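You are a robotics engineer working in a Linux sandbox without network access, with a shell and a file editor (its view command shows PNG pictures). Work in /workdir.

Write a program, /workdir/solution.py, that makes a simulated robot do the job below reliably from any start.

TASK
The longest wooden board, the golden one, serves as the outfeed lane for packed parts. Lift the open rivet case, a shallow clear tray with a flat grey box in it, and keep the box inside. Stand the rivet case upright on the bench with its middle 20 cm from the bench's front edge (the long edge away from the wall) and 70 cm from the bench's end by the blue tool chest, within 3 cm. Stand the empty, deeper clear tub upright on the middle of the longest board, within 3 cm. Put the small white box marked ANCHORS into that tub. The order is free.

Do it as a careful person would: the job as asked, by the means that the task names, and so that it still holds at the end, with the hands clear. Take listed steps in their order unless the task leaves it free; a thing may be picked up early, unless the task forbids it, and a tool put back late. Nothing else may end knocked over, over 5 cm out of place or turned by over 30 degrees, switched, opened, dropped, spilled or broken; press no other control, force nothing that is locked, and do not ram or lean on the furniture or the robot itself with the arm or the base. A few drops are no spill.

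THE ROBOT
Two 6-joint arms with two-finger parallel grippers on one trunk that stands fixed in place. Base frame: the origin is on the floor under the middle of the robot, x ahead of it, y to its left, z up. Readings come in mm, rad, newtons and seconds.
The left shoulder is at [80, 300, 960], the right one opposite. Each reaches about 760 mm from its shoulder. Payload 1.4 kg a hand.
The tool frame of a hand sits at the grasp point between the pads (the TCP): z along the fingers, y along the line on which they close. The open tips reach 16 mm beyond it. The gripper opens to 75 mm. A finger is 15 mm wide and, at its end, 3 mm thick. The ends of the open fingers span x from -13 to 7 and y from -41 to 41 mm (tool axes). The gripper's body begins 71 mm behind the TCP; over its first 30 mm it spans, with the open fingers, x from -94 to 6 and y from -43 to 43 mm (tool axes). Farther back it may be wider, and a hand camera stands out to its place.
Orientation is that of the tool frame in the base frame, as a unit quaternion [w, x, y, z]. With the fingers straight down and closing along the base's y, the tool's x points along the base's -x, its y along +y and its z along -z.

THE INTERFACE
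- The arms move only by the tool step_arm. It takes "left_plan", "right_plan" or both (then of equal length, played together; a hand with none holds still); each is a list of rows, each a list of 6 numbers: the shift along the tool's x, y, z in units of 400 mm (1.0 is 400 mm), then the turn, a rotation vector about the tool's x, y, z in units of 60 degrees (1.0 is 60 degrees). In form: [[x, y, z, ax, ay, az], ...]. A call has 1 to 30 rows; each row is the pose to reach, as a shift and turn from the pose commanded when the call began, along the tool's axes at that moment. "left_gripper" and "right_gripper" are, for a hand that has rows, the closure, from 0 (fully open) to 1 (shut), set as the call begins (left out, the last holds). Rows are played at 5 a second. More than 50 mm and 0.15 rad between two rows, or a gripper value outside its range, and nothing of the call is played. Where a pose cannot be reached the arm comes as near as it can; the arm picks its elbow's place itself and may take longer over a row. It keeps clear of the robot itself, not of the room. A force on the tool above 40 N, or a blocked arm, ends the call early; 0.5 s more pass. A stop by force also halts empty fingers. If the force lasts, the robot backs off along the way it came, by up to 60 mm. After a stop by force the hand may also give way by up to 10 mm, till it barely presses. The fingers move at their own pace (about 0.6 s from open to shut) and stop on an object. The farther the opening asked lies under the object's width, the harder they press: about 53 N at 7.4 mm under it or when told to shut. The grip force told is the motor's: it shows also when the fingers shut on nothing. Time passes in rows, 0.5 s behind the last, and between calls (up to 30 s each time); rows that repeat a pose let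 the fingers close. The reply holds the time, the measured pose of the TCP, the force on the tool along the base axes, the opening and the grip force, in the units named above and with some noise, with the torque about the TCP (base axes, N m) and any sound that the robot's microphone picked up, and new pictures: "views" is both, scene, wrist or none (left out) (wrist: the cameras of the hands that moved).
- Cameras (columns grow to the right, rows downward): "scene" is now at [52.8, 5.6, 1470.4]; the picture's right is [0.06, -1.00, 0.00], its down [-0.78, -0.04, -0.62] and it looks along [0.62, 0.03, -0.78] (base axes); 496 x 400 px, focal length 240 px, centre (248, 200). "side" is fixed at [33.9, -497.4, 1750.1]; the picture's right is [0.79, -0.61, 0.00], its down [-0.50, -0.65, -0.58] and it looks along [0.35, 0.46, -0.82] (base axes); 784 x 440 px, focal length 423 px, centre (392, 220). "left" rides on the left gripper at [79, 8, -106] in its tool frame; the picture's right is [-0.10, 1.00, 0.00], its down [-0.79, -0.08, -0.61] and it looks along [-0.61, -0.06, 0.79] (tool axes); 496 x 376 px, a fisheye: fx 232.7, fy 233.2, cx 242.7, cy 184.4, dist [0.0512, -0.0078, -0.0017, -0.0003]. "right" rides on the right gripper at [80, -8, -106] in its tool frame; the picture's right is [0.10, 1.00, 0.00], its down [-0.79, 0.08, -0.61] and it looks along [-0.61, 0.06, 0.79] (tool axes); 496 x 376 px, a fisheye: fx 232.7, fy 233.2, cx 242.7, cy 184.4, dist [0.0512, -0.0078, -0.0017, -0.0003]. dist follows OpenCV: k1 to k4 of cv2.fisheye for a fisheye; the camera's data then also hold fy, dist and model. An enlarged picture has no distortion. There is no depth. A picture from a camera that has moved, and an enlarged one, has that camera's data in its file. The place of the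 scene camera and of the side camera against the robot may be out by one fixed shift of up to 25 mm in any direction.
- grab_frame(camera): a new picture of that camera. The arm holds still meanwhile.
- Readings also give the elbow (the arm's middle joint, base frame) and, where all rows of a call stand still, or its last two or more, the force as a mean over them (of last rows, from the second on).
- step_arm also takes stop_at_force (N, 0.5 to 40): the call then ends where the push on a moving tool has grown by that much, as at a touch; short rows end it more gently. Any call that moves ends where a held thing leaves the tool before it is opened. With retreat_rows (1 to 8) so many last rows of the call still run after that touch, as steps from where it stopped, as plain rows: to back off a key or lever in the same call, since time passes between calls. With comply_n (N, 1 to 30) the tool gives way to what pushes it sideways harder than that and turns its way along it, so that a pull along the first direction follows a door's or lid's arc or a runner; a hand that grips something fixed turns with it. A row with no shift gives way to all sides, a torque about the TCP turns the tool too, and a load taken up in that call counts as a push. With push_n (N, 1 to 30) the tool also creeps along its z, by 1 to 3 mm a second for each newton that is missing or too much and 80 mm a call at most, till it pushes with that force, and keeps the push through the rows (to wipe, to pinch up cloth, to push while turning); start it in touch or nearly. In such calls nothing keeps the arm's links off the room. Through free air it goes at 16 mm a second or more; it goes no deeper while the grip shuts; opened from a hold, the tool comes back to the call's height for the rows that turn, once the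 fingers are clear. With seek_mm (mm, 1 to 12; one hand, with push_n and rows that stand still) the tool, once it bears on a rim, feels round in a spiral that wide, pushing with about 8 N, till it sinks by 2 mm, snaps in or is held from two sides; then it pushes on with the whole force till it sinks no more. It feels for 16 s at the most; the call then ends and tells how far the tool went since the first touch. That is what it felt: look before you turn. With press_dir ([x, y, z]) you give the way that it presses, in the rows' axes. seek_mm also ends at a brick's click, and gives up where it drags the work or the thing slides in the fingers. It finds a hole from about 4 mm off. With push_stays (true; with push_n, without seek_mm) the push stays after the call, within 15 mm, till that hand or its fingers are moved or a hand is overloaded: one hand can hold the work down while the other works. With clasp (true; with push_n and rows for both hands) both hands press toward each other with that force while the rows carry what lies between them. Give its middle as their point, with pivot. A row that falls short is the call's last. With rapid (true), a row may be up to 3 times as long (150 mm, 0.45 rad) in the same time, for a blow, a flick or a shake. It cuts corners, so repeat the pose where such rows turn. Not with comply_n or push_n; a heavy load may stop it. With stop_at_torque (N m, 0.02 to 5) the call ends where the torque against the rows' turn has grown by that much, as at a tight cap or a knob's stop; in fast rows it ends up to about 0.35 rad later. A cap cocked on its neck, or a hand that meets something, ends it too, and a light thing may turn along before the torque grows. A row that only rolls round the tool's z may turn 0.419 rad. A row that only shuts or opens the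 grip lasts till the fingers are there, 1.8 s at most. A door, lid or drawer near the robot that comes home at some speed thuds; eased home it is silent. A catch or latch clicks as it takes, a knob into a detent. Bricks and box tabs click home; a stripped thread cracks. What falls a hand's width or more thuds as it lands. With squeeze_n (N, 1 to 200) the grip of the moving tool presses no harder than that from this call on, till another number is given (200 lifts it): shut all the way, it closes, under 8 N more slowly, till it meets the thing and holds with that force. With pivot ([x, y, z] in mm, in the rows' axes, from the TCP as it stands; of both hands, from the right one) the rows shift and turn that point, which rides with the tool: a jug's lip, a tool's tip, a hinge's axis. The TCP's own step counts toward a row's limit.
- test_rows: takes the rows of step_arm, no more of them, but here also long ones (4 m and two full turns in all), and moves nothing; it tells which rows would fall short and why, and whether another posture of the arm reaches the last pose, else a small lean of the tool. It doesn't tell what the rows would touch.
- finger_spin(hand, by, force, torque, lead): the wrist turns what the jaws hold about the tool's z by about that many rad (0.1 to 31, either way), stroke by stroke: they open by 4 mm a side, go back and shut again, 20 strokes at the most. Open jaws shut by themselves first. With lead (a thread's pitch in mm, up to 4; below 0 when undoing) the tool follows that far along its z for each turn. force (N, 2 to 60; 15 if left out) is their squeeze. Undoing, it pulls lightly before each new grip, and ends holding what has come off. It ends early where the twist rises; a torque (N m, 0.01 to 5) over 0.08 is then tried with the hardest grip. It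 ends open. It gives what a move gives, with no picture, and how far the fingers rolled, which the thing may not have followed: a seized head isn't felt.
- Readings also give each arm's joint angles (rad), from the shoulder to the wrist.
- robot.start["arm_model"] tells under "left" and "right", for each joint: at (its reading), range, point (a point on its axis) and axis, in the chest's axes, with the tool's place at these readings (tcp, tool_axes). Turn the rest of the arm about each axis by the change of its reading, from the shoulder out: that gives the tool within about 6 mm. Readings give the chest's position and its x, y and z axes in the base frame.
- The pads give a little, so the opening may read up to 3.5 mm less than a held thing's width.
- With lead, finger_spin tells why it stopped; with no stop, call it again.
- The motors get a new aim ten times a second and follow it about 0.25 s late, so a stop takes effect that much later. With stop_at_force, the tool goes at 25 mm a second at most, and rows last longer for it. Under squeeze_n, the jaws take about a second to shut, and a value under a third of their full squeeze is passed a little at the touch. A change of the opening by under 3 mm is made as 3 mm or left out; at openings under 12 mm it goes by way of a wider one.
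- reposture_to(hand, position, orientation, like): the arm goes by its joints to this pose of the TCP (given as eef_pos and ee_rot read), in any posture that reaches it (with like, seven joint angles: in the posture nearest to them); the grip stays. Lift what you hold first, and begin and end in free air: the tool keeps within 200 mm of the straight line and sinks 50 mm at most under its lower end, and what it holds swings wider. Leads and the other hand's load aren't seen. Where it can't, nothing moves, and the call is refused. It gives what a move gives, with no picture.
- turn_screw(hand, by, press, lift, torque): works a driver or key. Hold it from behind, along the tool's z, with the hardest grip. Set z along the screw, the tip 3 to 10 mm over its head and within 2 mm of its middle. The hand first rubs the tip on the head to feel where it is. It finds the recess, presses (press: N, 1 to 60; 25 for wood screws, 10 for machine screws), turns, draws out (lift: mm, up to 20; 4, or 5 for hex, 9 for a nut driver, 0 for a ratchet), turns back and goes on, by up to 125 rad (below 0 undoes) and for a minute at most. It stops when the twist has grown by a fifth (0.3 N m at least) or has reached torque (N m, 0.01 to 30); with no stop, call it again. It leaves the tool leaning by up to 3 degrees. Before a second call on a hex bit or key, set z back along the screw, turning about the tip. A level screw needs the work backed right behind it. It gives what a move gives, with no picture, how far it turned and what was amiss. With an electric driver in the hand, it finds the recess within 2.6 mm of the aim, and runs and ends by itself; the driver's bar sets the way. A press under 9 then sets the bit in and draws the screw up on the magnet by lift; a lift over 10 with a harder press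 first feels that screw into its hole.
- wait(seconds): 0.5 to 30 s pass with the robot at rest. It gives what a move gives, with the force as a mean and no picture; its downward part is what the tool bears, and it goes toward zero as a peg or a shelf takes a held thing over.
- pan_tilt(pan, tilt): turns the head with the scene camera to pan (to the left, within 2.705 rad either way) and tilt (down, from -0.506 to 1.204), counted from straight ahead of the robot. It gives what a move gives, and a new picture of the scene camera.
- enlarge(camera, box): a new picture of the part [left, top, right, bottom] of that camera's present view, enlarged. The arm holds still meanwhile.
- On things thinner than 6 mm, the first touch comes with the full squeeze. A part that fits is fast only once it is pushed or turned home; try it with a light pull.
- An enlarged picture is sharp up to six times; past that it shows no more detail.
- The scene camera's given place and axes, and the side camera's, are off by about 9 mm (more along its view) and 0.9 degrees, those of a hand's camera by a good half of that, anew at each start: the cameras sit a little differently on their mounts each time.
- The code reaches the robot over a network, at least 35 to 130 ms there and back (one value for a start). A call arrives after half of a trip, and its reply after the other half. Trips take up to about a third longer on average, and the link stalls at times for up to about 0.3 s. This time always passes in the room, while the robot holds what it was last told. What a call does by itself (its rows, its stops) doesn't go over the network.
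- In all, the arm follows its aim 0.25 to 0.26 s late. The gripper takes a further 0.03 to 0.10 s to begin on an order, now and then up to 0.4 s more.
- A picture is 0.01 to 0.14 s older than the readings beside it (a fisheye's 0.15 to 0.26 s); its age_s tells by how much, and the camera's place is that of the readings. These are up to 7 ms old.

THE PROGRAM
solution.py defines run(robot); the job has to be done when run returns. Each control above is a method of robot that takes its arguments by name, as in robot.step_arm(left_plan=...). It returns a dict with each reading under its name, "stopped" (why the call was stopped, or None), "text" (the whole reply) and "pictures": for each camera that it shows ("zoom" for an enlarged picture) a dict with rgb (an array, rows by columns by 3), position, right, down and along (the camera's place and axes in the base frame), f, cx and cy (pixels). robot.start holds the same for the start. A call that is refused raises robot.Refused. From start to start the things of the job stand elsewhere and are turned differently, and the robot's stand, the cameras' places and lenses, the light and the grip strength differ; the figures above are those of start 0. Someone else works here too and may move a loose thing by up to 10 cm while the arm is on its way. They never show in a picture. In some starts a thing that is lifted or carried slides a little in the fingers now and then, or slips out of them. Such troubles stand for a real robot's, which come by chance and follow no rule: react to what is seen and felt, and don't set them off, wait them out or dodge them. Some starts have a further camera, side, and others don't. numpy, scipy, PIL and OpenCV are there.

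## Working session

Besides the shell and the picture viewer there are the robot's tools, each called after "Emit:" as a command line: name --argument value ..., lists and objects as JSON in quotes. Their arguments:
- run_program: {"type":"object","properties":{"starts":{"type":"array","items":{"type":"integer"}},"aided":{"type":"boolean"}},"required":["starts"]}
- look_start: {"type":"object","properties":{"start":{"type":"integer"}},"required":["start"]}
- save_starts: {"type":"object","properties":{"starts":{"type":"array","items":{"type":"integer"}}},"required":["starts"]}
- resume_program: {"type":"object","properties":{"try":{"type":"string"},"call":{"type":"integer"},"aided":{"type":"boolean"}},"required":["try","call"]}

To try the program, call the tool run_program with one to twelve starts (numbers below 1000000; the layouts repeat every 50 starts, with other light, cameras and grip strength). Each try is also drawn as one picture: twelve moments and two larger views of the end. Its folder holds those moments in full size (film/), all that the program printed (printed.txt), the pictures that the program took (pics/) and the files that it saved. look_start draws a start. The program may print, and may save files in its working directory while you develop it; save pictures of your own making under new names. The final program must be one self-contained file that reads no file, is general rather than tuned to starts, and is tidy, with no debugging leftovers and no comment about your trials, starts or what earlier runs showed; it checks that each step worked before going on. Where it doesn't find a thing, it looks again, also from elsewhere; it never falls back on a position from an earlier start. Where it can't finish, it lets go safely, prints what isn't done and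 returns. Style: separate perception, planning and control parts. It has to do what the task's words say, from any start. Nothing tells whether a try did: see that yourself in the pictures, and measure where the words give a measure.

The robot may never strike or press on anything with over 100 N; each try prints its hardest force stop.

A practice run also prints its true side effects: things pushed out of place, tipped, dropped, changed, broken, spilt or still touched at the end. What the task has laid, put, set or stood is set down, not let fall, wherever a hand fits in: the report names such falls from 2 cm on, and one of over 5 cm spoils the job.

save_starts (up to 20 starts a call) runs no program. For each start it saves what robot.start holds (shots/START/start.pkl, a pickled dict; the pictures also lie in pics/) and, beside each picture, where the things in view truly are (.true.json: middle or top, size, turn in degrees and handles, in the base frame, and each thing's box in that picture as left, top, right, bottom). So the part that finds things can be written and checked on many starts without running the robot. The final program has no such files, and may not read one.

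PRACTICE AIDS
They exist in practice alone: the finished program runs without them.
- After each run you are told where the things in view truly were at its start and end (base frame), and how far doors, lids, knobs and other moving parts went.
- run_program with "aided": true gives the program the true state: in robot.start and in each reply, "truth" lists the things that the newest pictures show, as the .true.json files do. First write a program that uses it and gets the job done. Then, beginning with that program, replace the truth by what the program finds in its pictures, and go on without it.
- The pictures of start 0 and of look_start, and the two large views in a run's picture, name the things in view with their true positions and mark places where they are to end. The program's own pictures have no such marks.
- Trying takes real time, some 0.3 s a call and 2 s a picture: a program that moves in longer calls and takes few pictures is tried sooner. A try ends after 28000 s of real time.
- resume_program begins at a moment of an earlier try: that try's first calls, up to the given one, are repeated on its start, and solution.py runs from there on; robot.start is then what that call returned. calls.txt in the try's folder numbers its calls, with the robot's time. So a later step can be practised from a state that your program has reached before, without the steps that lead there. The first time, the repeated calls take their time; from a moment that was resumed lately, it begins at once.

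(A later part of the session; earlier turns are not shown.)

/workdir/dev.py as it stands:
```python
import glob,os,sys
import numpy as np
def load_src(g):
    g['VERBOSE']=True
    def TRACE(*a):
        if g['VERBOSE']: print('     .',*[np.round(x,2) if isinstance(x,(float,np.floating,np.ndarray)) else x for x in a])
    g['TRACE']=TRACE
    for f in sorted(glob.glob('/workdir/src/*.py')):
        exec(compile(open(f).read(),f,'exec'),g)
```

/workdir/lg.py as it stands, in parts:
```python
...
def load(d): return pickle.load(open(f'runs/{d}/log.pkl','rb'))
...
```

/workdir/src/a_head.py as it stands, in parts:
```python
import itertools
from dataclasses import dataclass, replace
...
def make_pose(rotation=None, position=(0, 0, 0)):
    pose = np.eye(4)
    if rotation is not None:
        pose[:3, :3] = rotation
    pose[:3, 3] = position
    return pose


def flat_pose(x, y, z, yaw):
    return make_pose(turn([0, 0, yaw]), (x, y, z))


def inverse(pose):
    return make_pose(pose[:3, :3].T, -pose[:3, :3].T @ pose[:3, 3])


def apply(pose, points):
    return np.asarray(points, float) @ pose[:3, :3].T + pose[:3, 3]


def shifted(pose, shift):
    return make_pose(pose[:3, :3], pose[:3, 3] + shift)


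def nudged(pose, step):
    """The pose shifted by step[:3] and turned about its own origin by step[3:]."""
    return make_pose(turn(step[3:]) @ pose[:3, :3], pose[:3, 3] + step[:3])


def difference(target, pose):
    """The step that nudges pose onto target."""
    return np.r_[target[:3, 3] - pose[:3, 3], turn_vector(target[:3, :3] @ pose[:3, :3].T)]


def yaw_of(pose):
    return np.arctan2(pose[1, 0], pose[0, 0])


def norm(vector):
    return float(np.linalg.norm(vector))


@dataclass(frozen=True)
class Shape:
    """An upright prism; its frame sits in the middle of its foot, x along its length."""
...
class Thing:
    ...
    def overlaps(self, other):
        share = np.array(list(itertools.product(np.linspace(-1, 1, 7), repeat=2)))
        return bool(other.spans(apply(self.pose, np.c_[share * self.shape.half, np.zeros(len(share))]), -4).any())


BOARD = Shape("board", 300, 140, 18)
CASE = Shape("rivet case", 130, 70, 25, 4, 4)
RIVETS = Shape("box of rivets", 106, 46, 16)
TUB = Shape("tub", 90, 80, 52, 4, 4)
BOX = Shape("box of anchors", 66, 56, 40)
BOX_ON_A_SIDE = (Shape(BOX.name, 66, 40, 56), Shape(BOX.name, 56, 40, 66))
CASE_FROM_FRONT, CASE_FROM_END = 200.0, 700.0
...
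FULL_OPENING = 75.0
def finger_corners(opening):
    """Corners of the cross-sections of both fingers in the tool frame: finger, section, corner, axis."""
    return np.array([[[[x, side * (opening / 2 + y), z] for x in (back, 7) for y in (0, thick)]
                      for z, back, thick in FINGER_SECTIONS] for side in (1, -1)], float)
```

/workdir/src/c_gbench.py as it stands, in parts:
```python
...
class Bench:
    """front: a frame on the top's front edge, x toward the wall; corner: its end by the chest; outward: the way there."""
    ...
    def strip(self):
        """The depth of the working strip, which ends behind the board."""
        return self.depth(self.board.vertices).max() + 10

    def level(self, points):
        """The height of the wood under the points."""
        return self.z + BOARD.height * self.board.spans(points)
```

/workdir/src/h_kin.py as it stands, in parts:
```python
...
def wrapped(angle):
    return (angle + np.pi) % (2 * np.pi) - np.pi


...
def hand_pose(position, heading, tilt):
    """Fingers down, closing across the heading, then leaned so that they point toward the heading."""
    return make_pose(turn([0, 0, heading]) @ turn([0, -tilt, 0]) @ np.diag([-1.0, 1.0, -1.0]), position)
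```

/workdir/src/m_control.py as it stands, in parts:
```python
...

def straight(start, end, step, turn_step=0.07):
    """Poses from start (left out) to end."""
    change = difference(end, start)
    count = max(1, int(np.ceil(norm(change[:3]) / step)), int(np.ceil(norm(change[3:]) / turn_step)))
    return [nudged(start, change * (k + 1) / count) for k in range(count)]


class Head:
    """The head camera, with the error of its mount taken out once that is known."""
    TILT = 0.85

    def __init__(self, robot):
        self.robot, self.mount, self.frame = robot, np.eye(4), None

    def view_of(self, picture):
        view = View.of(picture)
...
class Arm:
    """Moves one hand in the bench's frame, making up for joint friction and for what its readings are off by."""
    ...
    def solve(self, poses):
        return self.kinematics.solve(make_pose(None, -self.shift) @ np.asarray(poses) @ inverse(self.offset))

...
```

View /workdir/view/wide.png

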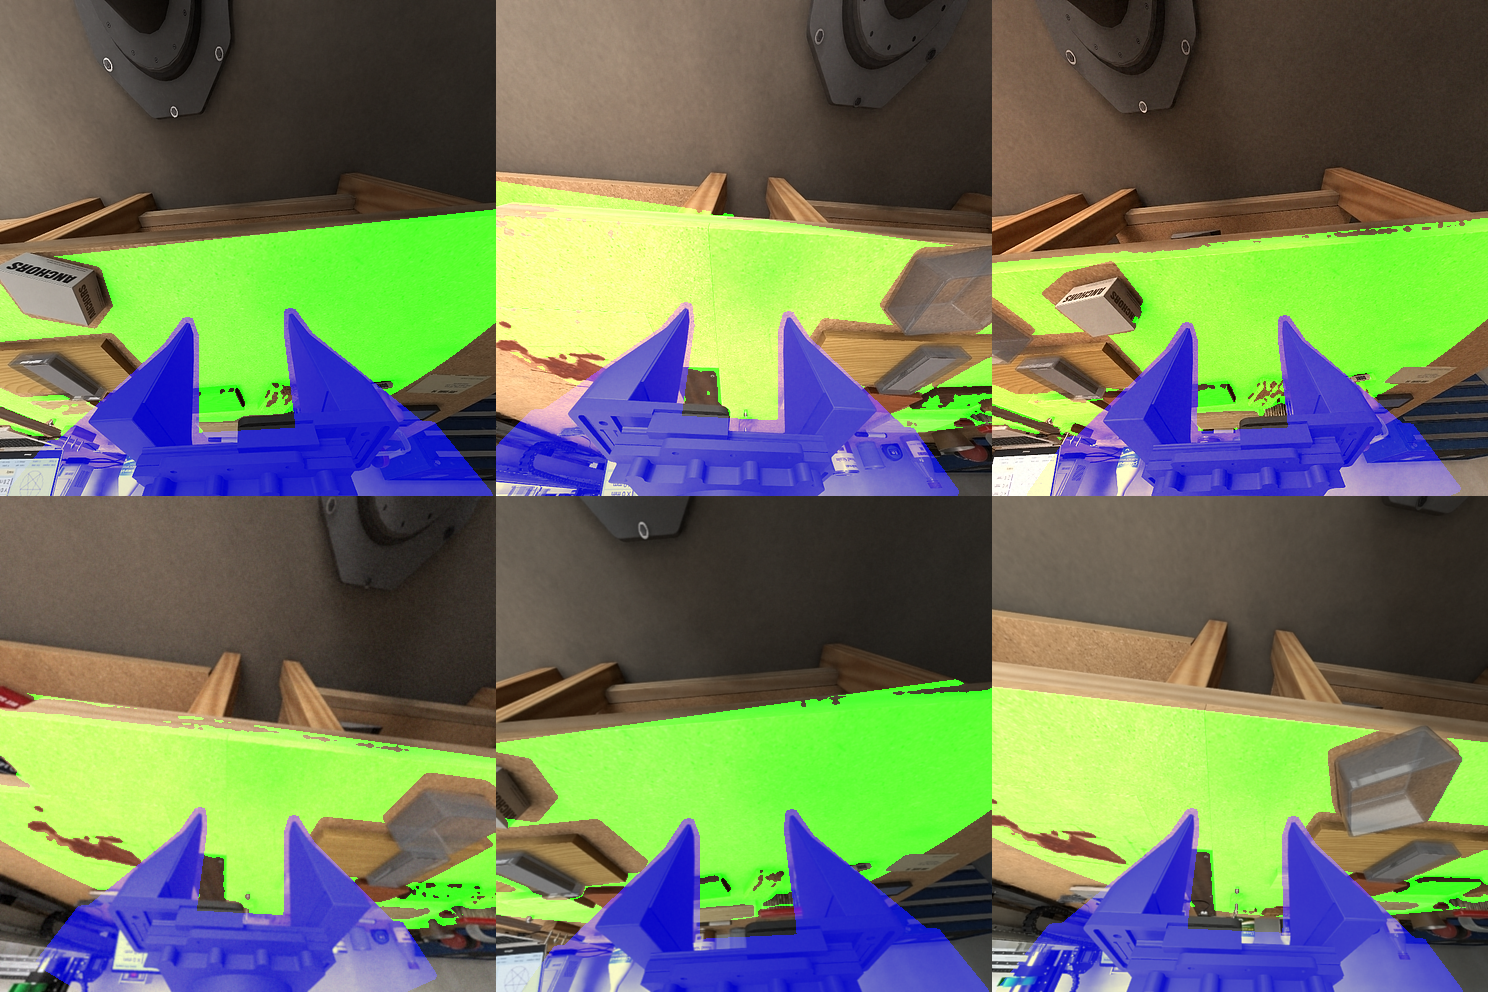

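```bash
cd /workdir && cat > src/i_plan.py <<'EOF'


def lattice(low, high, spacing):
    """Points that fill a box."""
    return np.array(list(itertools.product(*(np.linspace(a, b, int(np.ceil((b - a) / spacing)) + 1)
                                             for a, b in zip(low, high)))))


def finger_points(opening):
    corners = finger_corners(opening)
    sections = np.concatenate([corners, (corners[:, :, :2] + corners[:, :, 2:]) / 2], 2)
    return np.concatenate([(1 - share) * sections[:, k] + share * sections[:, k + 1]
                           for k in range(3) for share in np.linspace(0, 1, 6, endpoint=False)], 1).reshape(-1, 3)


def body_points(side):
    """The underside of the gripper, and the camera on its stalk."""
    camera = np.array([88, 8 if side == "left" else -8, -117])
    stalk = np.linspace([0, 0, -125], camera, 7)[:, None] + lattice((0, -10, -10), (0, 10, 10), 20)
    return np.vstack([lattice((-94, -70, -71), (8, 70, -71), 35), lattice((8, -50, -100), (8, 50, -71), 15),
                      stalk.reshape(-1, 3), camera + lattice((-13, -13, -13), (13, 13, 13), 13)])


def skin_points(shape):
    points = lattice((*-shape.half, 0), (*shape.half, shape.height), 14)
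    return points[(points[:, 2] == 0) | np.any(np.abs(points[:, :2]) == shape.half, 1)]


def blocks(thing):
    """A thing as solid boxes: the pose of the middle and the half sizes of each."""
    (x, y), height, wall = thing.shape.half, thing.shape.height, thing.shape.wall
    parts = [((0, 0, height / 2), (x, y, height / 2))]
    if wall:
        parts = [((0, 0, wall / 2), (x, y, wall / 2))]
        parts += [((sign * (x - wall / 2), 0, height / 2), (wall / 2, y, height / 2)) for sign in (1, -1)]
        parts += [((0, sign * (y - wall / 2), height / 2), (x, wall / 2, height / 2)) for sign in (1, -1)]
    return [(thing.pose @ make_pose(None, middle), np.array(half)) for middle, half in parts]


def clearance(poses, points, things):
    """For each pose, how near its points come to the things."""
    poses = np.asarray(poses)
    cloud = points @ np.swapaxes(poses[..., :3, :3], -1, -2) + poses[..., None, :3, 3]
    nearest = np.full(poses.shape[:-2], np.inf)
    for pose, half in (block for thing in things for block in blocks(thing)):
        beyond = np.abs(apply(inverse(pose), cloud)) - half
        distance = np.linalg.norm(np.maximum(beyond, 0), axis=-1) + np.minimum(beyond.max(-1), 0)
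        nearest = np.minimum(nearest, distance.min(-1))
    return nearest


def raised(poses, height):
    return make_pose(None, (0, 0, height)) @ np.asarray(poses)


@dataclass
class Grasp:
    """The hand's pose in the thing's frame, the width held, the opening on the way in and out, the height to come from."""
    local: np.ndarray
    width: float
    opening: float
    release: float
    entry: float
    cost: float


def grasps_for(shape):
    """The tub is pinched by a wall; all else is taken across, by its sides."""
    grasps = []
    for quarter, tilt in itertools.product(range(4), np.radians(np.arange(-6, 70, 3))):
        along, across = shape.half[::-1] if quarter % 2 else shape.half
        if shape is TUB:
            holds = [(forward, side * (across - shape.wall / 2), depth, shape.wall, opening, opening,
                      forward / 30 + (27 - depth) / 8 + (opening < 20))
                     for forward in (0, 12, 24) for side in (1, -1) for depth, opening in ((27, 24), (21, 24), (16, 11))]
        elif 2 * across > FULL_OPENING - 4:
            continue
        elif shape is CASE:
            holds = [(-back, 0, shape.height - 5, 2 * across, FULL_OPENING, FULL_OPENING, (back / 45) ** 2)
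                     for back in (0, 15, 30, 45)]
        else:
            holds = [(-back, 0, min(20, shape.height - 5), 2 * across, min(2 * across + spare, FULL_OPENING),
                      2 * across + 4, back / 12 + (across > along) * 0.7 + (spare < 10) * 2)
                     for back in (0, 12) for spare in (20, 6)]
        for forward, sideways, depth, width, opening, release, cost in holds:
            z = shape.height - depth + 16 * np.cos(tilt) + 7 * abs(np.sin(tilt))
            local = flat_pose(0, 0, 0, quarter * np.pi / 2) @ hand_pose((forward, sideways, z), 0, tilt)
            grasps.append(Grasp(local, width, opening, release, depth + 12, cost + (tilt / 0.8) ** 2))
    return grasps


@dataclass
class Goal:
    pose: np.ndarray
    cost: float = 0.0


@dataclass
class Move:
    """One arm takes one thing along a path of the thing's poses, from above its place to above the goal."""
    arm: object
    thing: Thing
    grasp: Grasp
    goal: np.ndarray
    path: list
    cost: float


class Planner:
    """Finds moves that the arms can reach and that keep the hand and its load clear of everything else."""
    CARRY = 14.0
    HOVER = make_pose(None, (0, 0, -55))
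    YAWS = np.radians(np.arange(0, 360, 10))

    def __init__(self, arms, bench, speckles):
        self.arms, self.bench, self.speckles = arms, bench, speckles
        slab = Thing(Shape("bench", 1000, 4000, 100), bench.front @ make_pose(None, (500, 0, -100)))
        self.fixed = [slab, bench.board]
        self.grasps = {shape: grasps_for(shape) for shape in (CASE, TUB, BOX, RIVETS, *BOX_ON_A_SIDE)}
        self.bodies = {arm.side: body_points(arm.side) for arm in arms}
        self.failed = []

    @staticmethod
    def strain(arm, poses):
        """A cost that grows toward the end of the arm's reach."""
        room = arm.solve(np.reshape(poses, (-1, 4, 4)))[1].reshape(np.shape(poses)[:-2])
        return np.where(room > 0.06, 12 * np.maximum(0.25 - room, 0), np.inf)

    def hold_strain(self, arm, grasps, poses):
        """For each grasp and each pose of the thing, the strain of holding it there."""
        hands = np.array(poses)[None] @ np.array([grasp.local for grasp in grasps])[:, None]
        return np.maximum(self.strain(arm, hands), self.strain(arm, raised(hands, 35)))

    def transfer_costs(self, shape, starts, goals):
        """From each start, a first guess (by reach alone) of what it takes to get to the best of the goals."""
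        grasps = [grasp for grasp in self.grasps[shape] if grasp.opening >= 20]
        best = np.full(len(starts), np.inf)
        for arm in self.arms:
            ends = (self.hold_strain(arm, grasps, [goal.pose for goal in goals]) + [goal.cost for goal in goals]).min(1)
            useful = [grasp for grasp, end in zip(grasps, ends) if np.isfinite(end)]
            if useful:
                ends = ends[np.isfinite(ends)] + [grasp.cost for grasp in useful]
                best = np.minimum(best, (self.hold_strain(arm, useful, starts) + ends[:, None]).min(0))
        return best

    def crowding(self, arm, hand, opening, close, others):
        """A cost that grows as the hand, on its way down to this pose, comes near things; some may be close by."""
        poses = [raised(hand, height) for height in (0, 15, 30)]
        fingers = finger_points(opening)
        body = clearance(poses, self.bodies[arm.side], self.fixed + close + others).min()
        aside = clearance(poses, fingers, others).min()
        snug = clearance(poses, fingers, self.fixed + close).min()
        if body < 8 or aside < 6 or snug < 0.5:
            return np.inf
        return max(22 - body, 0) / 4 + max(16 - aside, 0) / 5 + max(2.4 - snug, 0) / 2

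    def carry_path(self, arm, thing, grasp, goal, obstacles):
        """Poses of the thing that keep just above what lies between it and the goal, or None."""
        start = flat_pose(*thing.pose[:3, 3], yaw_of(thing.pose))
        floor = min(start[2, 3], goal[2, 3]) + self.CARRY
        line = [start] + straight(start, goal, 18, 0.12)
        line = np.array([shifted(pose, [0, 0, floor - pose[2, 3]]) for pose in line])
        hand = apply(grasp.local, np.vstack([finger_points(grasp.width)[::3], self.bodies[arm.side]]))
        points = np.vstack([skin_points(thing.shape), hand])
        lifts = np.zeros(len(line))
        blocked = np.arange(len(line))
        while len(blocked):
            tried = line[blocked].copy()
            tried[:, 2, 3] += lifts[blocked]
            blocked = blocked[clearance(tried, points, obstacles) < self.CARRY - 1]
            lifts[blocked] += 6
            if lifts.max() > 110:
                return None
        steps = np.abs(np.subtract.outer(np.arange(len(line)), np.arange(len(line))))
        line[:, 2, 3] += (lifts - 14 * np.maximum(steps - 1, 0)).max(1)
        return list(line) if clearance(line, points, obstacles).min() > 8 else None

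    def direct(self, things, name, goals):
        """The best single move that takes the thing to one of the goals, or None."""
        thing = things[name]
        rest = [other for other in things.values() if other is not thing]
        nested = [other for other in rest if other.overlaps(thing)]
        loads = [other for other in nested if other.shape.length < thing.shape.length]
        apart = [other for other in rest if not any(other is entry for entry in nested)]
        obstacles = [other for other in rest if not any(other is load for load in loads)]
        grasps, best = self.grasps[thing.shape], None
        for arm in self.arms if goals else []:
            hands = np.array([thing.pose @ grasp.local for grasp in grasps])
            entries = np.array([raised(hand, grasp.entry) for hand, grasp in zip(hands, grasps)])
            picks = np.max([self.strain(arm, poses) for poses in (hands, entries, entries @ self.HOVER)], 0)
            for index in np.flatnonzero(np.isfinite(picks)):
                picks[index] += grasps[index].cost + self.crowding(arm, hands[index], grasps[index].opening,
                                                                   [thing] + nested, apart)
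                picks[index] += sum(side == arm.side and norm(difference(hands[index], hand)[3:]) < 0.2
                                    for failed, side, hand in self.failed if failed == name)
            usable = np.flatnonzero(np.isfinite(picks))
            if len(usable) == 0:
                continue
            turning = [abs(wrapped(yaw_of(goal.pose) - yaw_of(thing.pose))) for goal in goals]
            costs = self.hold_strain(arm, [grasps[index] for index in usable], [goal.pose for goal in goals])
            costs += picks[usable, None] + [goal.cost + 0.5 * angle for goal, angle in zip(goals, turning)]
            paths_tried = 0
            for flat in np.argsort(costs, None)[:1500]:
                row, column = np.unravel_index(flat, costs.shape)
                grasp, goal, cost = grasps[usable[row]], goals[column].pose, costs[row, column]
                if cost >= (best.cost if best else np.inf) or paths_tried > 25:
                    break
                around = [other for other in obstacles if other.overlaps(Thing(thing.shape, goal))]
                cost += self.crowding(arm, goal @ grasp.local, grasp.release, around,
                                      [other for other in obstacles if not any(other is entry for entry in around)])
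                if cost >= (best.cost if best else np.inf):
                    continue
                paths_tried += 1
                path = self.carry_path(arm, thing, grasp, goal, self.fixed + obstacles)
                if path:
                    leaving = raised(goal @ grasp.local, grasp.entry) @ self.HOVER
                    cost += 0.5 * self.strain(arm, [pose @ grasp.local for pose in path] + [leaving]).max()
                    cost += max(max(pose[2, 3] for pose in path) - max(goal[2, 3], thing.pose[2, 3]) - 75, 0) / 10
                    if cost < (best.cost if best else np.inf):
                        best = Move(arm, thing, grasp, goal, path, cost)
        return best

    def has_room(self, things, shape, pose, gap):
        """Whether a thing stands firmly on the bench or the board there, with a gap to all else."""
        foot = apply(pose, lattice((*-shape.half, 0), (*shape.half, 0), 25))
        if np.any(np.abs(self.bench.level(foot) - pose[2, 3]) > 1) or self.bench.depth(foot).min() < 15:
            return False
        others = [other for name, other in things.items() if name != shape.name and not other.overlaps(things[shape.name])]
        others += [self.bench.board] * bool(pose[2, 3] < self.bench.z + 1)
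        return clearance(pose, skin_points(shape), others) > gap

    def goals_round(self, things, shape, middle):
        """Upright poses at a spot, or a little short of it where that helps the reach."""
        goals = []
        for short, yaw in itertools.product((0, 8, 15), self.YAWS):
            pose = flat_pose(*(middle - short * self.bench.front[:3, 0]), yaw_of(self.bench.front) + yaw)
            if self.has_room(things, shape, pose, 8):
                goals.append(Goal(pose, (short / 8) ** 2))
        return goals

    @staticmethod
    def goals_inside(holder, shape):
        """Poses just above the holder's floor; the fingers widen too much to follow to the very bottom of the tub."""
        drops = (5, 9, 13) if holder.shape.height > 30 else (0,)
        return [Goal(holder.pose @ flat_pose(0, 0, holder.shape.wall + drop, yaw), drop / 8)
                for drop in drops for yaw in (0, np.pi)]

    def stagings(self, things, shape):
        """Free places on the working strip."""
        poses = []
        middle = apply(inverse(self.bench.front), self.bench.board.pose[:3, 3])[1]
        for depth, along in itertools.product(np.arange(70, self.bench.strip - 55, 34), np.arange(-300, 440, 40)):
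            spot = apply(self.bench.front, [depth, middle + along, 0])
            spot[2] = self.bench.level(spot)
            for yaw in yaw_of(self.bench.front) + np.radians(np.arange(0, 180, 20)):
                pose = flat_pose(*spot, yaw)
                foot = apply(pose, lattice((*-shape.half - 10, 0), (*shape.half + 10, 0), 25))
                bare = spot[2] > self.bench.z + 1 or self.speckles.share_known(foot) > 0.8
                if bare and self.has_room(things, shape, pose, 20):
                    poses.append(pose)
        return poses

    @staticmethod
    def after(things, name, pose):
        """The things once one of them, with what lies in it, has gone to a pose."""
        moved = things[name]
        motion = pose @ inverse(moved.pose)
        return {key: Thing(thing.shape, motion @ thing.pose)
                if thing is moved or (thing.overlaps(moved) and thing.shape.length < moved.shape.length) else thing
                for key, thing in things.items()}

    def relay(self, things, name, goals):
        """The first of two moves that take a thing to a goal by way of a free place, costed as both."""
        shape = things[name].shape
        places = self.stagings(things, shape)
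        onward = self.transfer_costs(shape, places, goals) if places and goals else []
        options = [Goal(place @ flat_pose(0, 0, 0, yaw), cost) for place, cost in zip(places, onward)
                   if np.isfinite(cost) for yaw in (0, np.pi)]
        for _ in range(5):
            first = self.direct(things, name, options)
            if first is None:
                return None
            second = self.direct(self.after(things, name, first.goal), name, goals)
            guess = min(option.cost for option in options if option.pose is first.goal)
            if second:
                return replace(first, cost=first.cost - guess + second.cost + 2)
            options = [option for option in options if norm(difference(option.pose, first.goal)[:3]) > 45]
        return None

    def deliver(self, things, name, goals_of):
        """The next move toward a goal: the whole way if that is easy, else the first half."""
        goals = goals_of(things)
        moves = [self.direct(things, name, goals)]
        if moves[0] is None or moves[0].cost > 9:
            moves.append(self.relay(things, name, goals))
        return min(filter(None, moves), key=lambda move: move.cost, default=None)

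    def make_way(self, things, name, goals_of, blocker):
        """A move that sets a blocker aside, so that the named thing can be delivered."""
        without = {key: thing for key, thing in things.items() if key != blocker}
        wanted = self.deliver(without, name, goals_of)
        if wanted is None:
            return None
        shape = things[blocker].shape
        hand = apply(wanted.grasp.local, self.bodies[wanted.arm.side][::4])
        points = np.vstack([skin_points(wanted.thing.shape)[::3], hand])
        sweep = [wanted.thing.pose, *wanted.path, wanted.goal]
        places = [place for place in self.stagings(things, shape) if place[2, 3] < self.bench.z + 1
                  and clearance(sweep, points, [Thing(replace(shape, wall=0), place)]).min() > 25]
        options = [Goal(place @ flat_pose(0, 0, 0, yaw), norm(place[:3, 3] - things[blocker].pose[:3, 3]) / 100)
                   for place in places for yaw in (0, np.pi)]
        move = self.direct(things, blocker, options)
        return move and replace(move, cost=move.cost + wanted.cost + 2)

    def goals_for(self, name, things):
        if name == CASE.name:
            return self.goals_round(things, CASE, self.bench.spot(CASE_FROM_FRONT, CASE_FROM_END))
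        if name == TUB.name:
            goals = self.goals_round(things, TUB, self.bench.board.pose[:3, 3])
            if BOX.name in things and not things[BOX.name].overlaps(things[TUB.name]):
                box = things[BOX.name]
                for goal in goals:
                    onward = self.transfer_costs(box.shape, [box.pose], self.goals_inside(Thing(TUB, goal.pose), box.shape))
                    goal.cost += min(onward[0], 12)
            return goals
        return self.goals_inside(things[TUB.name if name == BOX.name else CASE.name], things[name].shape)

    def next_move(self, things, name):
        goals_of = functools.partial(self.goals_for, name)
        moves = [self.deliver(things, name, goals_of)]
        if moves[0] is None or moves[0].cost > 16:
            moves += [self.make_way(things, name, goals_of, blocker) for blocker in (TUB.name, BOX.name)
                      if blocker in things and blocker != name and (name, blocker) != (BOX.name, TUB.name)]
        return min(filter(None, moves), key=lambda move: move.cost, default=None)
EOF
python3 - <<'EOF'
s=open('/workdir/src/a_head.py').read()
s=s.replace('import itertools','import functools\nimport itertools')
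s=s.replace('''def yaw_of(pose):''','''def straight(start, end, step, turn_step=0.07):
    """Poses from start (left out) to end."""
    change = difference(end, start)
    count = max(1, int(np.ceil(norm(change[:3]) / step)), int(np.ceil(norm(change[3:]) / turn_step)))
    return [nudged(start, change * (k + 1) / count) for k in range(count)]


def yaw_of(pose):''')
s=s.replace('@dataclass\nclass Thing','@dataclass(eq=False)\nclass Thing')
open('/workdir/src/a_head.py','w').write(s)
s=open('/workdir/src/m_control.py').read()
old=s[s.index('def straight'):s.index('class Head')]
open('/workdir/src/m_control.py','w').write(s.replace(old,''))
s=open('/workdir/src/i_plan.py').read()
s=s.replace('if not any(other is entry for entry in nested)','if other not in nested').replace('if not any(other is load for load in loads)','if other not in loads').replace('if not any(other is entry for entry in around)','if other not in around')
open('/workdir/src/i_plan.py','w').write(s)
EOF
cat > sim_plan.py <<'EOF'
import dev,lg,sys,glob,pickle,time,json
dev.load_src(globals())
np.set_printoptions(precision=0,suppress=True,linewidth=250)
class R: pass
class AllKnown:
    def __init__(s,b): s.b=b
    def share_known(s,p): 
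        d=s.b.depth(p); y=p[...,1]-s.b.board.pose[1,3]
        return ((d>4)&(d<290)&(y>-330)&(y<480)).mean(-1)
NM={CASE:'rivet case',TUB:'wall anchor tub',BOX:'box of anchors'}
def tpose(t,sh): return flat_pose(*(np.array(t['centre'])-[0,0,sh.height/2]),np.radians(t['yaw']+(90 if sh is CASE else 0)))
def world(k):
    r=R();r.start=pickle.load(open(f'shots/{k}/start.pkl','rb'))
    tr={}
    for f in glob.glob(f'shots/{k}/**/*.true.json',recursive=True):
        j=json.load(open(f));j=j if isinstance(j,list) else j.get('things',j)
        for t in j: tr[t['name']]=t
    bx,by,_=tr['oak sign board']['centre']
    things={sh.name:Thing(sh,tpose(tr[n],sh)) for sh,n in NM.items()}
    things[RIVETS.name]=Thing(RIVETS,raised(things[CASE.name].pose,4))
    return r,bx,by,things
def simulate(r,bx,by,things,tag):
    B=Bench(flat_pose(bx-205,by,920,0),np.array([bx-205,by+940,920.]),np.array([0,1.,0]),Thing(BOARD,flat_pose(bx,by,920,np.pi/2)))
    arms=[Arm(r,s) for s in ('left','right')]
    P=Planner(arms,B,AllKnown(B))
    out=[];t0=time.time()
    for it in range(8):
        c,t,b=(things[s.name] for s in (CASE,TUB,BOX))
        if norm(c.pose[:3,3]-B.spot(200,700))>22: name=CASE.name
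        elif norm(t.pose[:2,3]-B.board.pose[:2,3])>22: name=TUB.name
        elif not b.overlaps(t): name=BOX.name
        else: break
        m=P.next_move(things,name)
        if m is None: out.append('STUCK '+name);break
        h=m.thing.pose@m.grasp.local;tilt=np.degrees(np.arccos(-h[2,2]))
        out.append('%s %s t%.0f w%.0f c%.1f %s'%(m.thing.shape.name[:3],m.arm.side[0],tilt,m.grasp.width,m.cost,np.r_[m.goal[:2,3]-[bx,by]]))
        things=P.after(things,m.thing.shape.name,m.goal)
    print(tag,(round(bx),round(by)),' | '.join(out),'%.0fs'%(time.time()-t0),flush=True)
if __name__=='__main__':
    for k in map(int,sys.argv[1:]): simulate(*world(k),k)
EOF
(python3 sim_plan.py 0 1 2 3 4 5 6 7 8 9 > /tmp/a.txt 2>&1 & python3 sim_plan.py 10 11 12 13 14 15 16 17 18 19 > /tmp/b.txt 2>&1; wait); cat /tmp/a.txt /tmp/b.txt
```

```text
0 (540, -30) riv l t45 w70 c1.7 [ -5. 240.] | STUCK tub 1s
1 (590, -130) riv r t48 w70 c8.2 [ -5. 240.] | STUCK tub 1s
2 (590, -130) riv r t33 w70 c14.7 [   1. -100.] | riv r t48 w70 c8.1 [ -5. 240.] | STUCK tub 2s
3 (640, -130) tub r t33 w4 c12.5 [-135. -140.] | riv r t51 w70 c8.3 [-101.  260.] | riv l t45 w70 c2.2 [ -5. 240.] | STUCK tub 6s
4 (590, -130) riv r t33 w70 c13.6 [   1. -100.] | riv r t48 w70 c7.5 [ -5. 240.] | STUCK tub 2s
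5 (690, -80) STUCK rivet case 1s
6 (590, -180) riv r t45 w70 c4.6 [ -5. 240.] | STUCK tub 1s
7 (590, -80) riv l t51 w70 c11.7 [-20. 240.] | STUCK tub 6s
8 (590, -180) riv r t42 w70 c6.0 [ -5. 240.] | STUCK tub 1s
9 (590, -130) tub r t30 w4 c17.9 [-135. -140.] | riv r t48 w70 c12.7 [-20. 240.] | STUCK tub 10s
10 (590, -80) tub r t27 w4 c14.0 [-135. -140.] | riv r t51 w70 c10.2 [ 1. 60.] | riv l t48 w70 c6.1 [ -5. 240.] | STUCK tub 13s
11 (640, -180) riv r t51 w70 c6.7 [-101.  260.] | riv l t45 w70 c2.8 [ -5. 240.] | STUCK tub 2s
12 (640, -130) box l t33 w56 c10.2 [-135.  340.] | riv r t51 w70 c6.6 [-101.  220.] | riv l t45 w70 c2.2 [ -5. 240.] | STUCK tub 7s
13 (590, -130) riv r t48 w70 c6.9 [ -5. 240.] | STUCK tub 1s
14 (590, -80) riv r t51 w70 c10.2 [ 1. 60.] | riv l t48 w70 c6.1 [ -5. 240.] | STUCK tub 3s
15 (590, -180) riv r t45 w70 c3.9 [ -5. 240.] | STUCK tub 1s
16 (640, -180) box l t39 w56 c13.2 [-135.  340.] | riv r t54 w70 c9.3 [-101.  220.] | riv l t45 w70 c2.9 [ -5. 240.] | STUCK tub 7s
17 (590, -180) riv r t45 w70 c4.5 [ -5. 240.] | STUCK tub 1s
18 (590, -130) riv r t48 w70 c8.5 [ -5. 240.] | STUCK tub 1s
19 (590, -180) riv r t45 w70 c5.1 [ -5. 240.] | STUCK tub 1s
```

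```bash
cd /workdir && sed -i 's/goals = self.goals_round(things, TUB, self.bench.board.pose\[:3, 3\])/goals = self.goals_round(things, TUB, apply(self.bench.board.pose, [0, 0, BOARD.height]))/' src/i_plan.py && cat > simall.sh <<'EOF'
(python3 sim_plan.py 0 1 2 3 4 5 6 7 8 9 > /tmp/a.txt 2>&1 & python3 sim_plan.py 10 11 12 13 14 15 16 17 18 19 > /tmp/b.txt 2>&1; wait); cat /tmp/a.txt /tmp/b.txt
EOF
export OMP_NUM_THREADS=1 OPENBLAS_NUM_THREADS=1; bash simall.sh
```

```text
0 (540, -30) riv l t45 w70 c1.7 [ -5. 240.] | tub r t45 w4 c3.4 [0. 0.] | box l t51 w56 c5.0 [0. 0.] 3s
1 (590, -130) riv r t48 w70 c8.2 [ -5. 240.] | tub r t54 w4 c4.1 [0. 0.] | box r t51 w56 c7.1 [0. 0.] 3s
2 (590, -130) riv r t33 w70 c14.7 [   1. -100.] | riv r t48 w70 c8.1 [ -5. 240.] | tub r t48 w4 c4.0 [0. 0.] | box r t51 w66 c5.0 [ 0. -0.] 4s
3 (640, -130) tub r t33 w4 c12.5 [-135. -140.] | riv r t51 w70 c8.3 [-101.  260.] | riv l t45 w70 c2.2 [ -5. 240.] | tub r t60 w4 c6.8 [0. 0.] | STUCK box of anchors 11s
4 (590, -130) riv r t33 w70 c13.6 [   1. -100.] | riv r t48 w70 c7.5 [ -5. 240.] | tub r t48 w4 c3.2 [0. 0.] | box r t51 w56 c4.6 [0. 0.] 5s
5 (690, -80) STUCK rivet case 1s
6 (590, -180) riv r t45 w70 c4.6 [ -5. 240.] | tub r t45 w4 c3.1 [0. 0.] | box r t51 w56 c5.9 [0. 0.] 2s
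7 (590, -80) riv l t51 w70 c11.7 [-20. 240.] | tub r t51 w4 c5.0 [0. 0.] | box l t33 w56 c10.4 [-135.  100.] | box r t51 w56 c7.6 [ 0. -0.] 10s
8 (590, -180) riv r t42 w70 c6.0 [ -5. 240.] | tub r t45 w4 c2.7 [0. 0.] | box r t51 w56 c3.9 [0. 0.] 3s
9 (590, -130) tub r t30 w4 c17.9 [-135. -140.] | riv r t48 w70 c12.7 [-20. 240.] | tub r t54 w4 c4.1 [0. 0.] | box r t51 w56 c7.6 [-0. -0.] 12s
10 (590, -80) tub r t27 w4 c14.0 [-135. -140.] | riv r t51 w70 c10.2 [ 1. 60.] | riv l t48 w70 c6.1 [ -5. 240.] | tub r t51 w4 c4.3 [0. 0.] | box r t51 w66 c6.4 [0. 0.] 15s
11 (640, -180) riv r t51 w70 c6.7 [-101.  260.] | riv l t45 w70 c2.8 [ -5. 240.] | tub r t54 w4 c3.6 [0. 0.] | box r t51 w56 c6.5 [ 0. -0.] 3s
12 (640, -130) box l t33 w56 c10.2 [-135.  340.] | riv r t51 w70 c6.6 [-101.  220.] | riv l t45 w70 c2.2 [ -5. 240.] | tub r t57 w4 c13.7 [0. 0.] | STUCK box of anchors 15s
13 (590, -130) riv r t48 w70 c6.9 [ -5. 240.] | tub r t54 w4 c4.0 [0. 0.] | box r t51 w56 c7.1 [0. 0.] 3s
14 (590, -80) riv r t51 w70 c10.2 [ 1. 60.] | riv l t48 w70 c6.1 [ -5. 240.] | tub r t51 w4 c3.4 [0. 0.] | box r t51 w56 c5.4 [0. 0.] 5s
15 (590, -180) riv r t45 w70 c3.9 [ -5. 240.] | tub r t45 w4 c2.7 [0. 0.] | box r t48 w56 c4.1 [0. 0.] 2s
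16 (640, -180) box l t39 w56 c13.2 [-135.  340.] | riv r t54 w70 c9.3 [-101.  220.] | riv l t45 w70 c2.9 [ -5. 240.] | tub r t54 w4 c4.8 [0. 0.] | box l t39 w56 c9.1 [-135.  260.] | box r t51 w66 c6.4 [0. 0.] 10s
17 (590, -180) riv r t45 w70 c4.5 [ -5. 240.] | tub r t45 w4 c3.4 [0. 0.] | box r t48 w66 c4.4 [0. 0.] 2s
18 (590, -130) riv r t48 w70 c8.5 [ -5. 240.] | tub r t48 w4 c3.1 [0. 0.] | box r t51 w56 c5.5 [0. 0.] 3s
19 (590, -180) riv r t45 w70 c5.1 [ -5. 240.] | tub r t45 w4 c3.4 [0. 0.] | box r t51 w66 c5.0 [ 0. -0.] 2s
```

```bash
cd /workdir && sed -i 's/12 \* np.maximum(0.25 - room, 0)/25 * np.maximum(0.15 - room, 0)/' src/i_plan.py && cat > t15.py <<'EOF'
from sim_plan import *
r,bx,by,things=world(3)
B=Bench(flat_pose(bx-205,by,920,0),np.array([bx-205,by+940,920.]),np.array([0,1.,0]),Thing(BOARD,flat_pose(bx,by,920,np.pi/2)))
arms=[Arm(r,s) for s in ('left','right')]
a=arms[1];print(np.degrees(a.kinematics.limits).T, a.kinematics.points)
for z in (945,985,1025):
  for dh in (0,20,40):
    row=[]
    for t in range(0,91,6):
        rs=np.arange(250,800,2)
        room=a.solve([hand_pose((60+x,-300,z),np.radians(dh),np.radians(t)) for x in rs])[1]
        ok=rs[room>.06];row.append('%d-%d'%(ok.min(),ok.max()) if len(ok) else '-')
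    print(z,dh,' '.join('%7s'%x for x in row))
print('      ',' '.join('%7d'%t for t in range(0,91,6)))
b=body_points('right')
print([ (t,round(apply(hand_pose((0,0,0),0,np.radians(t)),b)[:,2].min())) for t in range(30,80,6)])
EOF
python3 t15.py
```

```text
[[-148.  -88.    2.  -88.    2. -118.]
 [ 173.  118.  175.   88.  178.  118.]] [[  60. -300.  919.]
 [  80. -300.  960.]
 [ 116. -300. 1221.]
 [ 350. -301. 1125.]
 [ 390. -301. 1052.]
 [ 350. -301. 1016.]]
945 0 250-410 250-448 250-474 250-500 250-528 250-556 250-584 250-612 250-638 250-664 250-688 250-708 250-728 310-742 340-754 358-762
945 20 250-412 250-450 250-474 250-498 250-524 250-550 250-578 250-604 250-630 250-654 250-676 250-698 250-716 284-730 320-742 338-750
945 40 250-418 250-450 250-472 250-492 250-514 250-534 250-556 250-578 250-600 250-622 250-642 250-662 250-680 250-694 250-706 286-714
985 0 250-356 250-410 250-452 250-478 250-506 250-534 250-564 250-594 250-622 250-648 250-674 250-696 250-718 250-734 290-748 334-758
985 20 250-358 250-410 250-450 250-476 250-502 250-530 250-556 250-584 250-612 250-638 250-662 250-684 250-704 250-722 252-736 314-746
985 40 250-366 250-408 250-444 250-470 250-490 250-512 250-536 250-558 250-582 250-604 250-626 250-648 250-668 250-686 250-700 256-710
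1025 0       - 250-340 250-406 250-450 250-478 250-508 250-540 250-570 250-600 250-628 250-656 250-682 250-704 250-722 250-738 250-750
1025 20       - 250-338 250-402 250-448 250-474 250-502 250-532 250-560 250-590 250-618 250-644 250-668 250-692 250-710 250-726 250-738
1025 40       - 250-330 250-388 250-432 250-464 250-486 250-510 250-534 250-558 250-582 250-608 250-632 250-654 250-674 250-690 250-702
             0       6      12      18      24      30      36      42      48      54      60      66      72      78      84      90
[(30, 40), (36, 25), (42, 10), (48, -5), (54, -21), (60, -35), (66, -50), (72, -64), (78, -77)]
```

```bash
cd /workdir && python3 - <<'EOF'
s=open('src/i_plan.py').read()
s=s.replace('''        return np.maximum(self.strain(arm, hands), self.strain(arm, raised(hands, 35)))
''','''        cost = np.full(hands.shape[:2], np.inf)
        gap = clearance(hands, CAMERA_CHIN, self.fixed)
        roomy = gap > 8
        if roomy.any():
            cost[roomy] = np.maximum(self.strain(arm, hands[roomy]), self.strain(arm, raised(hands[roomy], 45)))
        return cost + np.maximum(22 - gap, 0) / 12
''')
s=s.replace('''def skin_points''','''CAMERA_CHIN = np.array([[101.0, -18, -104], [101, 18, -104]])


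def skin_points''')
old=s[s.index('    def make_way'):]
new='''    def make_way(self, things, name, blockers):
        """A move that sets one of the blockers aside, so that the named thing can be delivered once they are gone."""
        wanted = self.deliver({key: thing for key, thing in things.items() if key not in blockers}, name)
        if wanted is None:
            return None
        hand = apply(wanted.grasp.local, self.bodies[wanted.arm.side][::2])
        points = np.vstack([skin_points(wanted.thing.shape)[::3], hand])
        sweep = [wanted.thing.pose, *wanted.path, wanted.goal]
        moves = []
        for blocker in blockers:
            thing = things[blocker]
            solid = replace(thing.shape, wall=0)
            if clearance(sweep, points, [Thing(solid, thing.pose)]).min() > 24:
                continue
            places = [place for place in self.stagings(things, thing.shape) if place[2, 3] < self.bench.z + 1
                      and clearance(sweep, points, [Thing(solid, place)]).min() > 28]
            finish = {key: other for key, other in things.items() if key != CASE.name}
            onward = self.transfer_costs(thing.shape, places, self.goals_for(finish, blocker)) if places else []
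            moves.append(self.direct(things, blocker, [
                Goal(place @ flat_pose(0, 0, 0, yaw), min(cost, 12) / 2 + norm(place[:3, 3] - thing.pose[:3, 3]) / 200)
                for place, cost in zip(places, onward) for yaw in (0, np.pi)]))
        move = cheapest(moves)
        return move and replace(move, cost=wanted.cost + len(moves) * (move.cost + 1))

    def goals_for(self, things, name):
        if name == CASE.name:
            return self.goals_round(things, CASE, self.bench.spot(CASE_FROM_FRONT, CASE_FROM_END))
        if name == RIVETS.name:
            return self.goals_inside(things[CASE.name], RIVETS)
        middle = apply(self.bench.board.pose, [0, 0, BOARD.height])
        if name == BOX.name:
            tubs = [things[TUB.name]] if norm(things[TUB.name].pose[:3, 3] - middle) < 30 else []
            tubs = tubs or [Thing(TUB, flat_pose(*middle, yaw)) for yaw in self.YAWS[:18:2]]
            return [goal for tub in tubs for goal in self.goals_inside(tub, things[name].shape)]
        goals = self.goals_round(things, TUB, middle)
        box = things.get(BOX.name)
        if box and not box.overlaps(things[TUB.name]):
            handy = [place for place in self.stagings(things, box.shape) if self.bench.depth(place[:3, 3]) < 80]
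            for goal in goals:
                costs = self.transfer_costs(box.shape, [box.pose] + handy[::3], self.goals_inside(Thing(TUB, goal.pose), box.shape))
                goal.cost += min(costs[0], costs.min() + 5, 30)
        return goals

    def next_move(self, things, name):
        moves = [self.deliver(things, name)]
        if moves[0] is None or moves[0].cost > 14:
            loose = {CASE.name: [TUB.name, BOX.name], TUB.name: [BOX.name]}.get(name, [])
            loose = [key for key in loose if key in things]
            moves += [self.make_way(things, name, [key]) for key in loose]
            if len(loose) > 1 and not any(moves):
                moves.append(self.make_way(things, name, loose))
        return cheapest(moves)
'''
s=s.replace(old,new)
old=s[s.index('    def deliver'):s.index('    def make_way')]
new='''    def deliver(self, things, name):
        """The next move toward a goal: the whole way if that is easy, else the first half."""
        goals = self.goals_for(things, name)
        move = self.direct(things, name, goals)
        return move if move and move.cost < 10 else cheapest([move, self.relay(things, name, goals)])

'''
s=s.replace(old,new)
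s=s.replace('''class Planner:''','''def cheapest(moves):
    return min(filter(None, moves), key=lambda move: move.cost, default=None)


class Planner:''')
s=s.replace("cost=first.cost - guess + second.cost + 2)","cost=first.cost - guess + second.cost + 3)")
open('src/i_plan.py','w').write(s)
EOF
export OMP_NUM_THREADS=1 OPENBLAS_NUM_THREADS=1; bash simall.sh
```

```text
0 (540, -30) riv l t42 w70 c1.2 [ -5. 240.] | tub r t42 w4 c3.1 [0. 0.] | box l t51 w56 c3.9 [0. 0.] 5s
1 (590, -130) riv r t48 w70 c8.9 [-13. 240.] | tub r t42 w4 c3.6 [0. 0.] | box r t33 w56 c8.1 [-135.   60.] | box r t48 w66 c4.5 [0. 0.] 5s
Traceback (most recent call last):
  File "/workdir/sim_plan.py", line 40, in <module>
    for k in map(int,sys.argv[1:]): simulate(*world(k),k)
                                    ~~~~~~~~^^^^^^^^^^^^^
  File "/workdir/sim_plan.py", line 33, in simulate
    m=P.next_move(things,name)
  File "/workdir/src/i_plan.py", line 356, in next_move
    moves += [self.make_way(things, name, [key]) for key in loose]
              ~~~~~~~~~~~~~^^^^^^^^^^^^^^^^^^^^^
  File "/workdir/src/i_plan.py", line 325, in make_way
    onward = self.transfer_costs(thing.shape, places, self.goals_for(finish, blocker)) if places else []
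             ~~~~~~~~~~~~~~~~~~~^^^^^^^^^^^^^^^^^^^^^^^^^^^^^^^^^^^^^^^^^^^^^^^^^^^^^^
  File "/workdir/src/i_plan.py", line 151, in transfer_costs
    ends = (self.hold_strain(arm, grasps, [goal.pose for goal in goals]) + [goal.cost for goal in goals]).min(1)
            ~~~~~~~~~~~~~~~~^^^^^^^^^^^^^^^^^^^^^^^^^^^^^^^^^^^^^^^^^^^^
  File "/workdir/src/i_plan.py", line 138, in hold_strain
    hands = np.array(poses)[None] @ np.array([grasp.local for grasp in grasps])[:, None]
            ~~~~~~~~~~~~~~~~~~~~~~^~~~~~~~~~~~~~~~~~~~~~~~~~~~~~~~~~~~~~~~~~~~~~~~~~~~~~
ValueError: matmul: Input operand 1 has a mismatch in its core dimension 0, with gufunc signature (n?,k),(k,m?)->(n?,m?) (size 4 is different from 0)
Traceback (most recent call last):
  File "/workdir/sim_plan.py", line 40, in <module>
    for k in map(int,sys.argv[1:]): simulate(*world(k),k)
                                    ~~~~~~~~^^^^^^^^^^^^^
  File "/workdir/sim_plan.py", line 33, in simulate
    m=P.next_move(things,name)
  File "/workdir/src/i_plan.py", line 356, in next_move
    moves += [self.make_way(things, name, [key]) for key in loose]
              ~~~~~~~~~~~~~^^^^^^^^^^^^^^^^^^^^^
  File "/workdir/src/i_plan.py", line 325, in make_way
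    onward = self.transfer_costs(thing.shape, places, self.goals_for(finish, blocker)) if places else []
             ~~~~~~~~~~~~~~~~~~~^^^^^^^^^^^^^^^^^^^^^^^^^^^^^^^^^^^^^^^^^^^^^^^^^^^^^^
  File "/workdir/src/i_plan.py", line 151, in transfer_costs
    ends = (self.hold_strain(arm, grasps, [goal.pose for goal in goals]) + [goal.cost for goal in goals]).min(1)
            ~~~~~~~~~~~~~~~~^^^^^^^^^^^^^^^^^^^^^^^^^^^^^^^^^^^^^^^^^^^^
  File "/workdir/src/i_plan.py", line 138, in hold_strain
    hands = np.array(poses)[None] @ np.array([grasp.local for grasp in grasps])[:, None]
            ~~~~~~~~~~~~~~~~~~~~~~^~~~~~~~~~~~~~~~~~~~~~~~~~~~~~~~~~~~~~~~~~~~~~~~~~~~~~
ValueError: matmul: Input operand 1 has a mismatch in its core dimension 0, with gufunc signature (n?,k),(k,m?)->(n?,m?) (size 4 is different from 0)
```

```bash
cd /workdir && python3 - <<'EOF'
s=open('src/i_plan.py').read()
s=s.replace("finish = {key: other for key, other in things.items() if key != CASE.name}","finish = {key: other for key, other in things.items() if key in (TUB.name, BOX.name)}")
s=s.replace("self.goals_for(finish, blocker)) if places else []","self.goals_for(finish, blocker))")
s=s.replace("onward = self.transfer_costs(shape, places, goals) if places and goals else []","onward = self.transfer_costs(shape, places, goals)")
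s=s.replace('''        best = np.full(len(starts), np.inf)
        for arm in self.arms:''','''        best = np.full(len(starts), np.inf)
        for arm in self.arms if starts and goals else []:''')
s=s.replace("costs.min() + 5, 30)","costs.min() + 7, 30)")
open('src/i_plan.py','w').write(s)
EOF
export OMP_NUM_THREADS=1 OPENBLAS_NUM_THREADS=1; bash simall.sh
```

```text
0 (540, -30) riv l t42 w70 c1.2 [ -5. 240.] | tub r t42 w4 c3.1 [0. 0.] | box l t51 w56 c3.9 [0. 0.] 5s
1 (590, -130) riv r t48 w70 c8.9 [-13. 240.] | tub r t42 w4 c3.6 [0. 0.] | box r t33 w56 c8.1 [-135.   60.] | box r t48 w66 c4.5 [0. 0.] 5s
2 (590, -130) tub r t24 w4 c13.5 [-101. -220.] | riv r t48 w70 c9.3 [ -5. 240.] | tub r t42 w4 c3.3 [0. 0.] | box r t48 w66 c4.5 [0. 0.] 11s
3 (640, -130) tub r t27 w4 c11.3 [-101. -220.] | riv r t51 w70 c7.1 [-101.  260.] | riv l t45 w70 c1.5 [ -5. 240.] | tub r t51 w4 c4.1 [0. 0.] | box r t51 w56 c6.9 [ 0. -0.] 9s
4 (590, -130) tub r t21 w4 c12.2 [-101. -220.] | riv r t48 w70 c8.6 [-13. 240.] | tub r t51 w4 c3.1 [0. 0.] | box r t48 w56 c3.9 [0. 0.] 10s
5 (690, -80) box r t51 w56 c26.6 [-135. -140.] | tub r t45 w4 c22.7 [-101. -260.] | riv r t57 w70 c15.4 [-101.  220.] | riv l t45 w70 c2.9 [ -5. 240.] | tub r t60 w4 c8.8 [-8.  0.] | STUCK box of anchors 15s
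6 (590, -180) riv r t45 w70 c3.8 [ -5. 240.] | tub r t42 w4 c2.5 [0. 0.] | box r t51 w56 c4.7 [0. 0.] 3s
7 (590, -80) riv l t54 w70 c7.3 [-101.  420.] | riv l t36 w70 c0.7 [ -5. 240.] | tub r t48 w4 c4.9 [0. 0.] | box l t27 w56 c9.3 [-135.  100.] | box r t51 w56 c5.6 [ 0. -0.] 6s
8 (590, -180) riv r t45 w70 c5.1 [ -5. 240.] | tub r t42 w4 c2.4 [0. 0.] | box r t45 w56 c3.5 [0. 0.] 4s
9 (590, -130) box l t24 w66 c12.8 [-135.  340.] | riv r t36 w70 c9.0 [-101.  220.] | riv l t39 w70 c1.0 [ -5. 240.] | tub r t42 w4 c3.3 [0. 0.] | box l t30 w56 c7.3 [-135.  220.] | box r t48 w56 c3.7 [0. 0.] 11s
10 (590, -80) tub r t24 w4 c10.9 [-135. -140.] | riv l t51 w70 c7.0 [-101.  420.] | riv l t33 w70 c0.7 [ -5. 240.] | tub r t45 w4 c3.7 [0. 0.] | box r t51 w66 c4.4 [0. 0.] 12s
11 (640, -180) riv r t51 w70 c6.7 [-101.  260.] | riv l t45 w70 c2.1 [ -5. 240.] | tub r t51 w4 c3.2 [0. 0.] | box r t51 w56 c4.9 [0. 0.] 4s
12 (640, -130) box l t33 w56 c10.6 [-135.  340.] | riv r t51 w70 c6.1 [-101.  220.] | riv l t45 w70 c1.6 [ -5. 240.] | tub r t54 w4 c5.6 [0. 0.] | STUCK box of anchors 11s
13 (590, -130) riv r t48 w70 c7.1 [-13. 240.] | tub r t48 w4 c3.3 [0. 0.] | box r t51 w56 c6.6 [0. 0.] 3s
14 (590, -80) riv l t51 w70 c7.0 [-101.  340.] | riv l t36 w70 c0.7 [ -5. 240.] | tub r t48 w4 c2.9 [0. 0.] | box r t51 w56 c3.8 [ 0. -0.] 4s
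15 (590, -180) riv r t45 w70 c2.6 [ -5. 240.] | tub r t42 w4 c2.3 [0. 0.] | box r t45 w56 c3.9 [0. 0.] 3s
16 (640, -180) box l t33 w56 c12.9 [-135.  340.] | riv r t45 w70 c9.1 [-101.  220.] | riv l t45 w70 c2.2 [ -5. 240.] | tub r t51 w4 c4.3 [0. 0.] | box l t33 w56 c8.8 [-135.  260.] | box r t51 w66 c5.3 [0. 0.] 11s
17 (590, -180) riv r t45 w70 c3.2 [ -5. 240.] | tub r t39 w4 c3.0 [0. 0.] | box r t45 w66 c4.2 [0. 0.] 3s
18 (590, -130) riv r t48 w70 c9.0 [ -5. 240.] | tub r t42 w4 c2.6 [0. 0.] | box r t48 w56 c3.9 [0. 0.] 4s
19 (590, -180) riv r t45 w70 c5.3 [-13. 240.] | tub r t39 w4 c3.0 [0. 0.] | box r t45 w66 c4.6 [ 0. -0.] 3s
```

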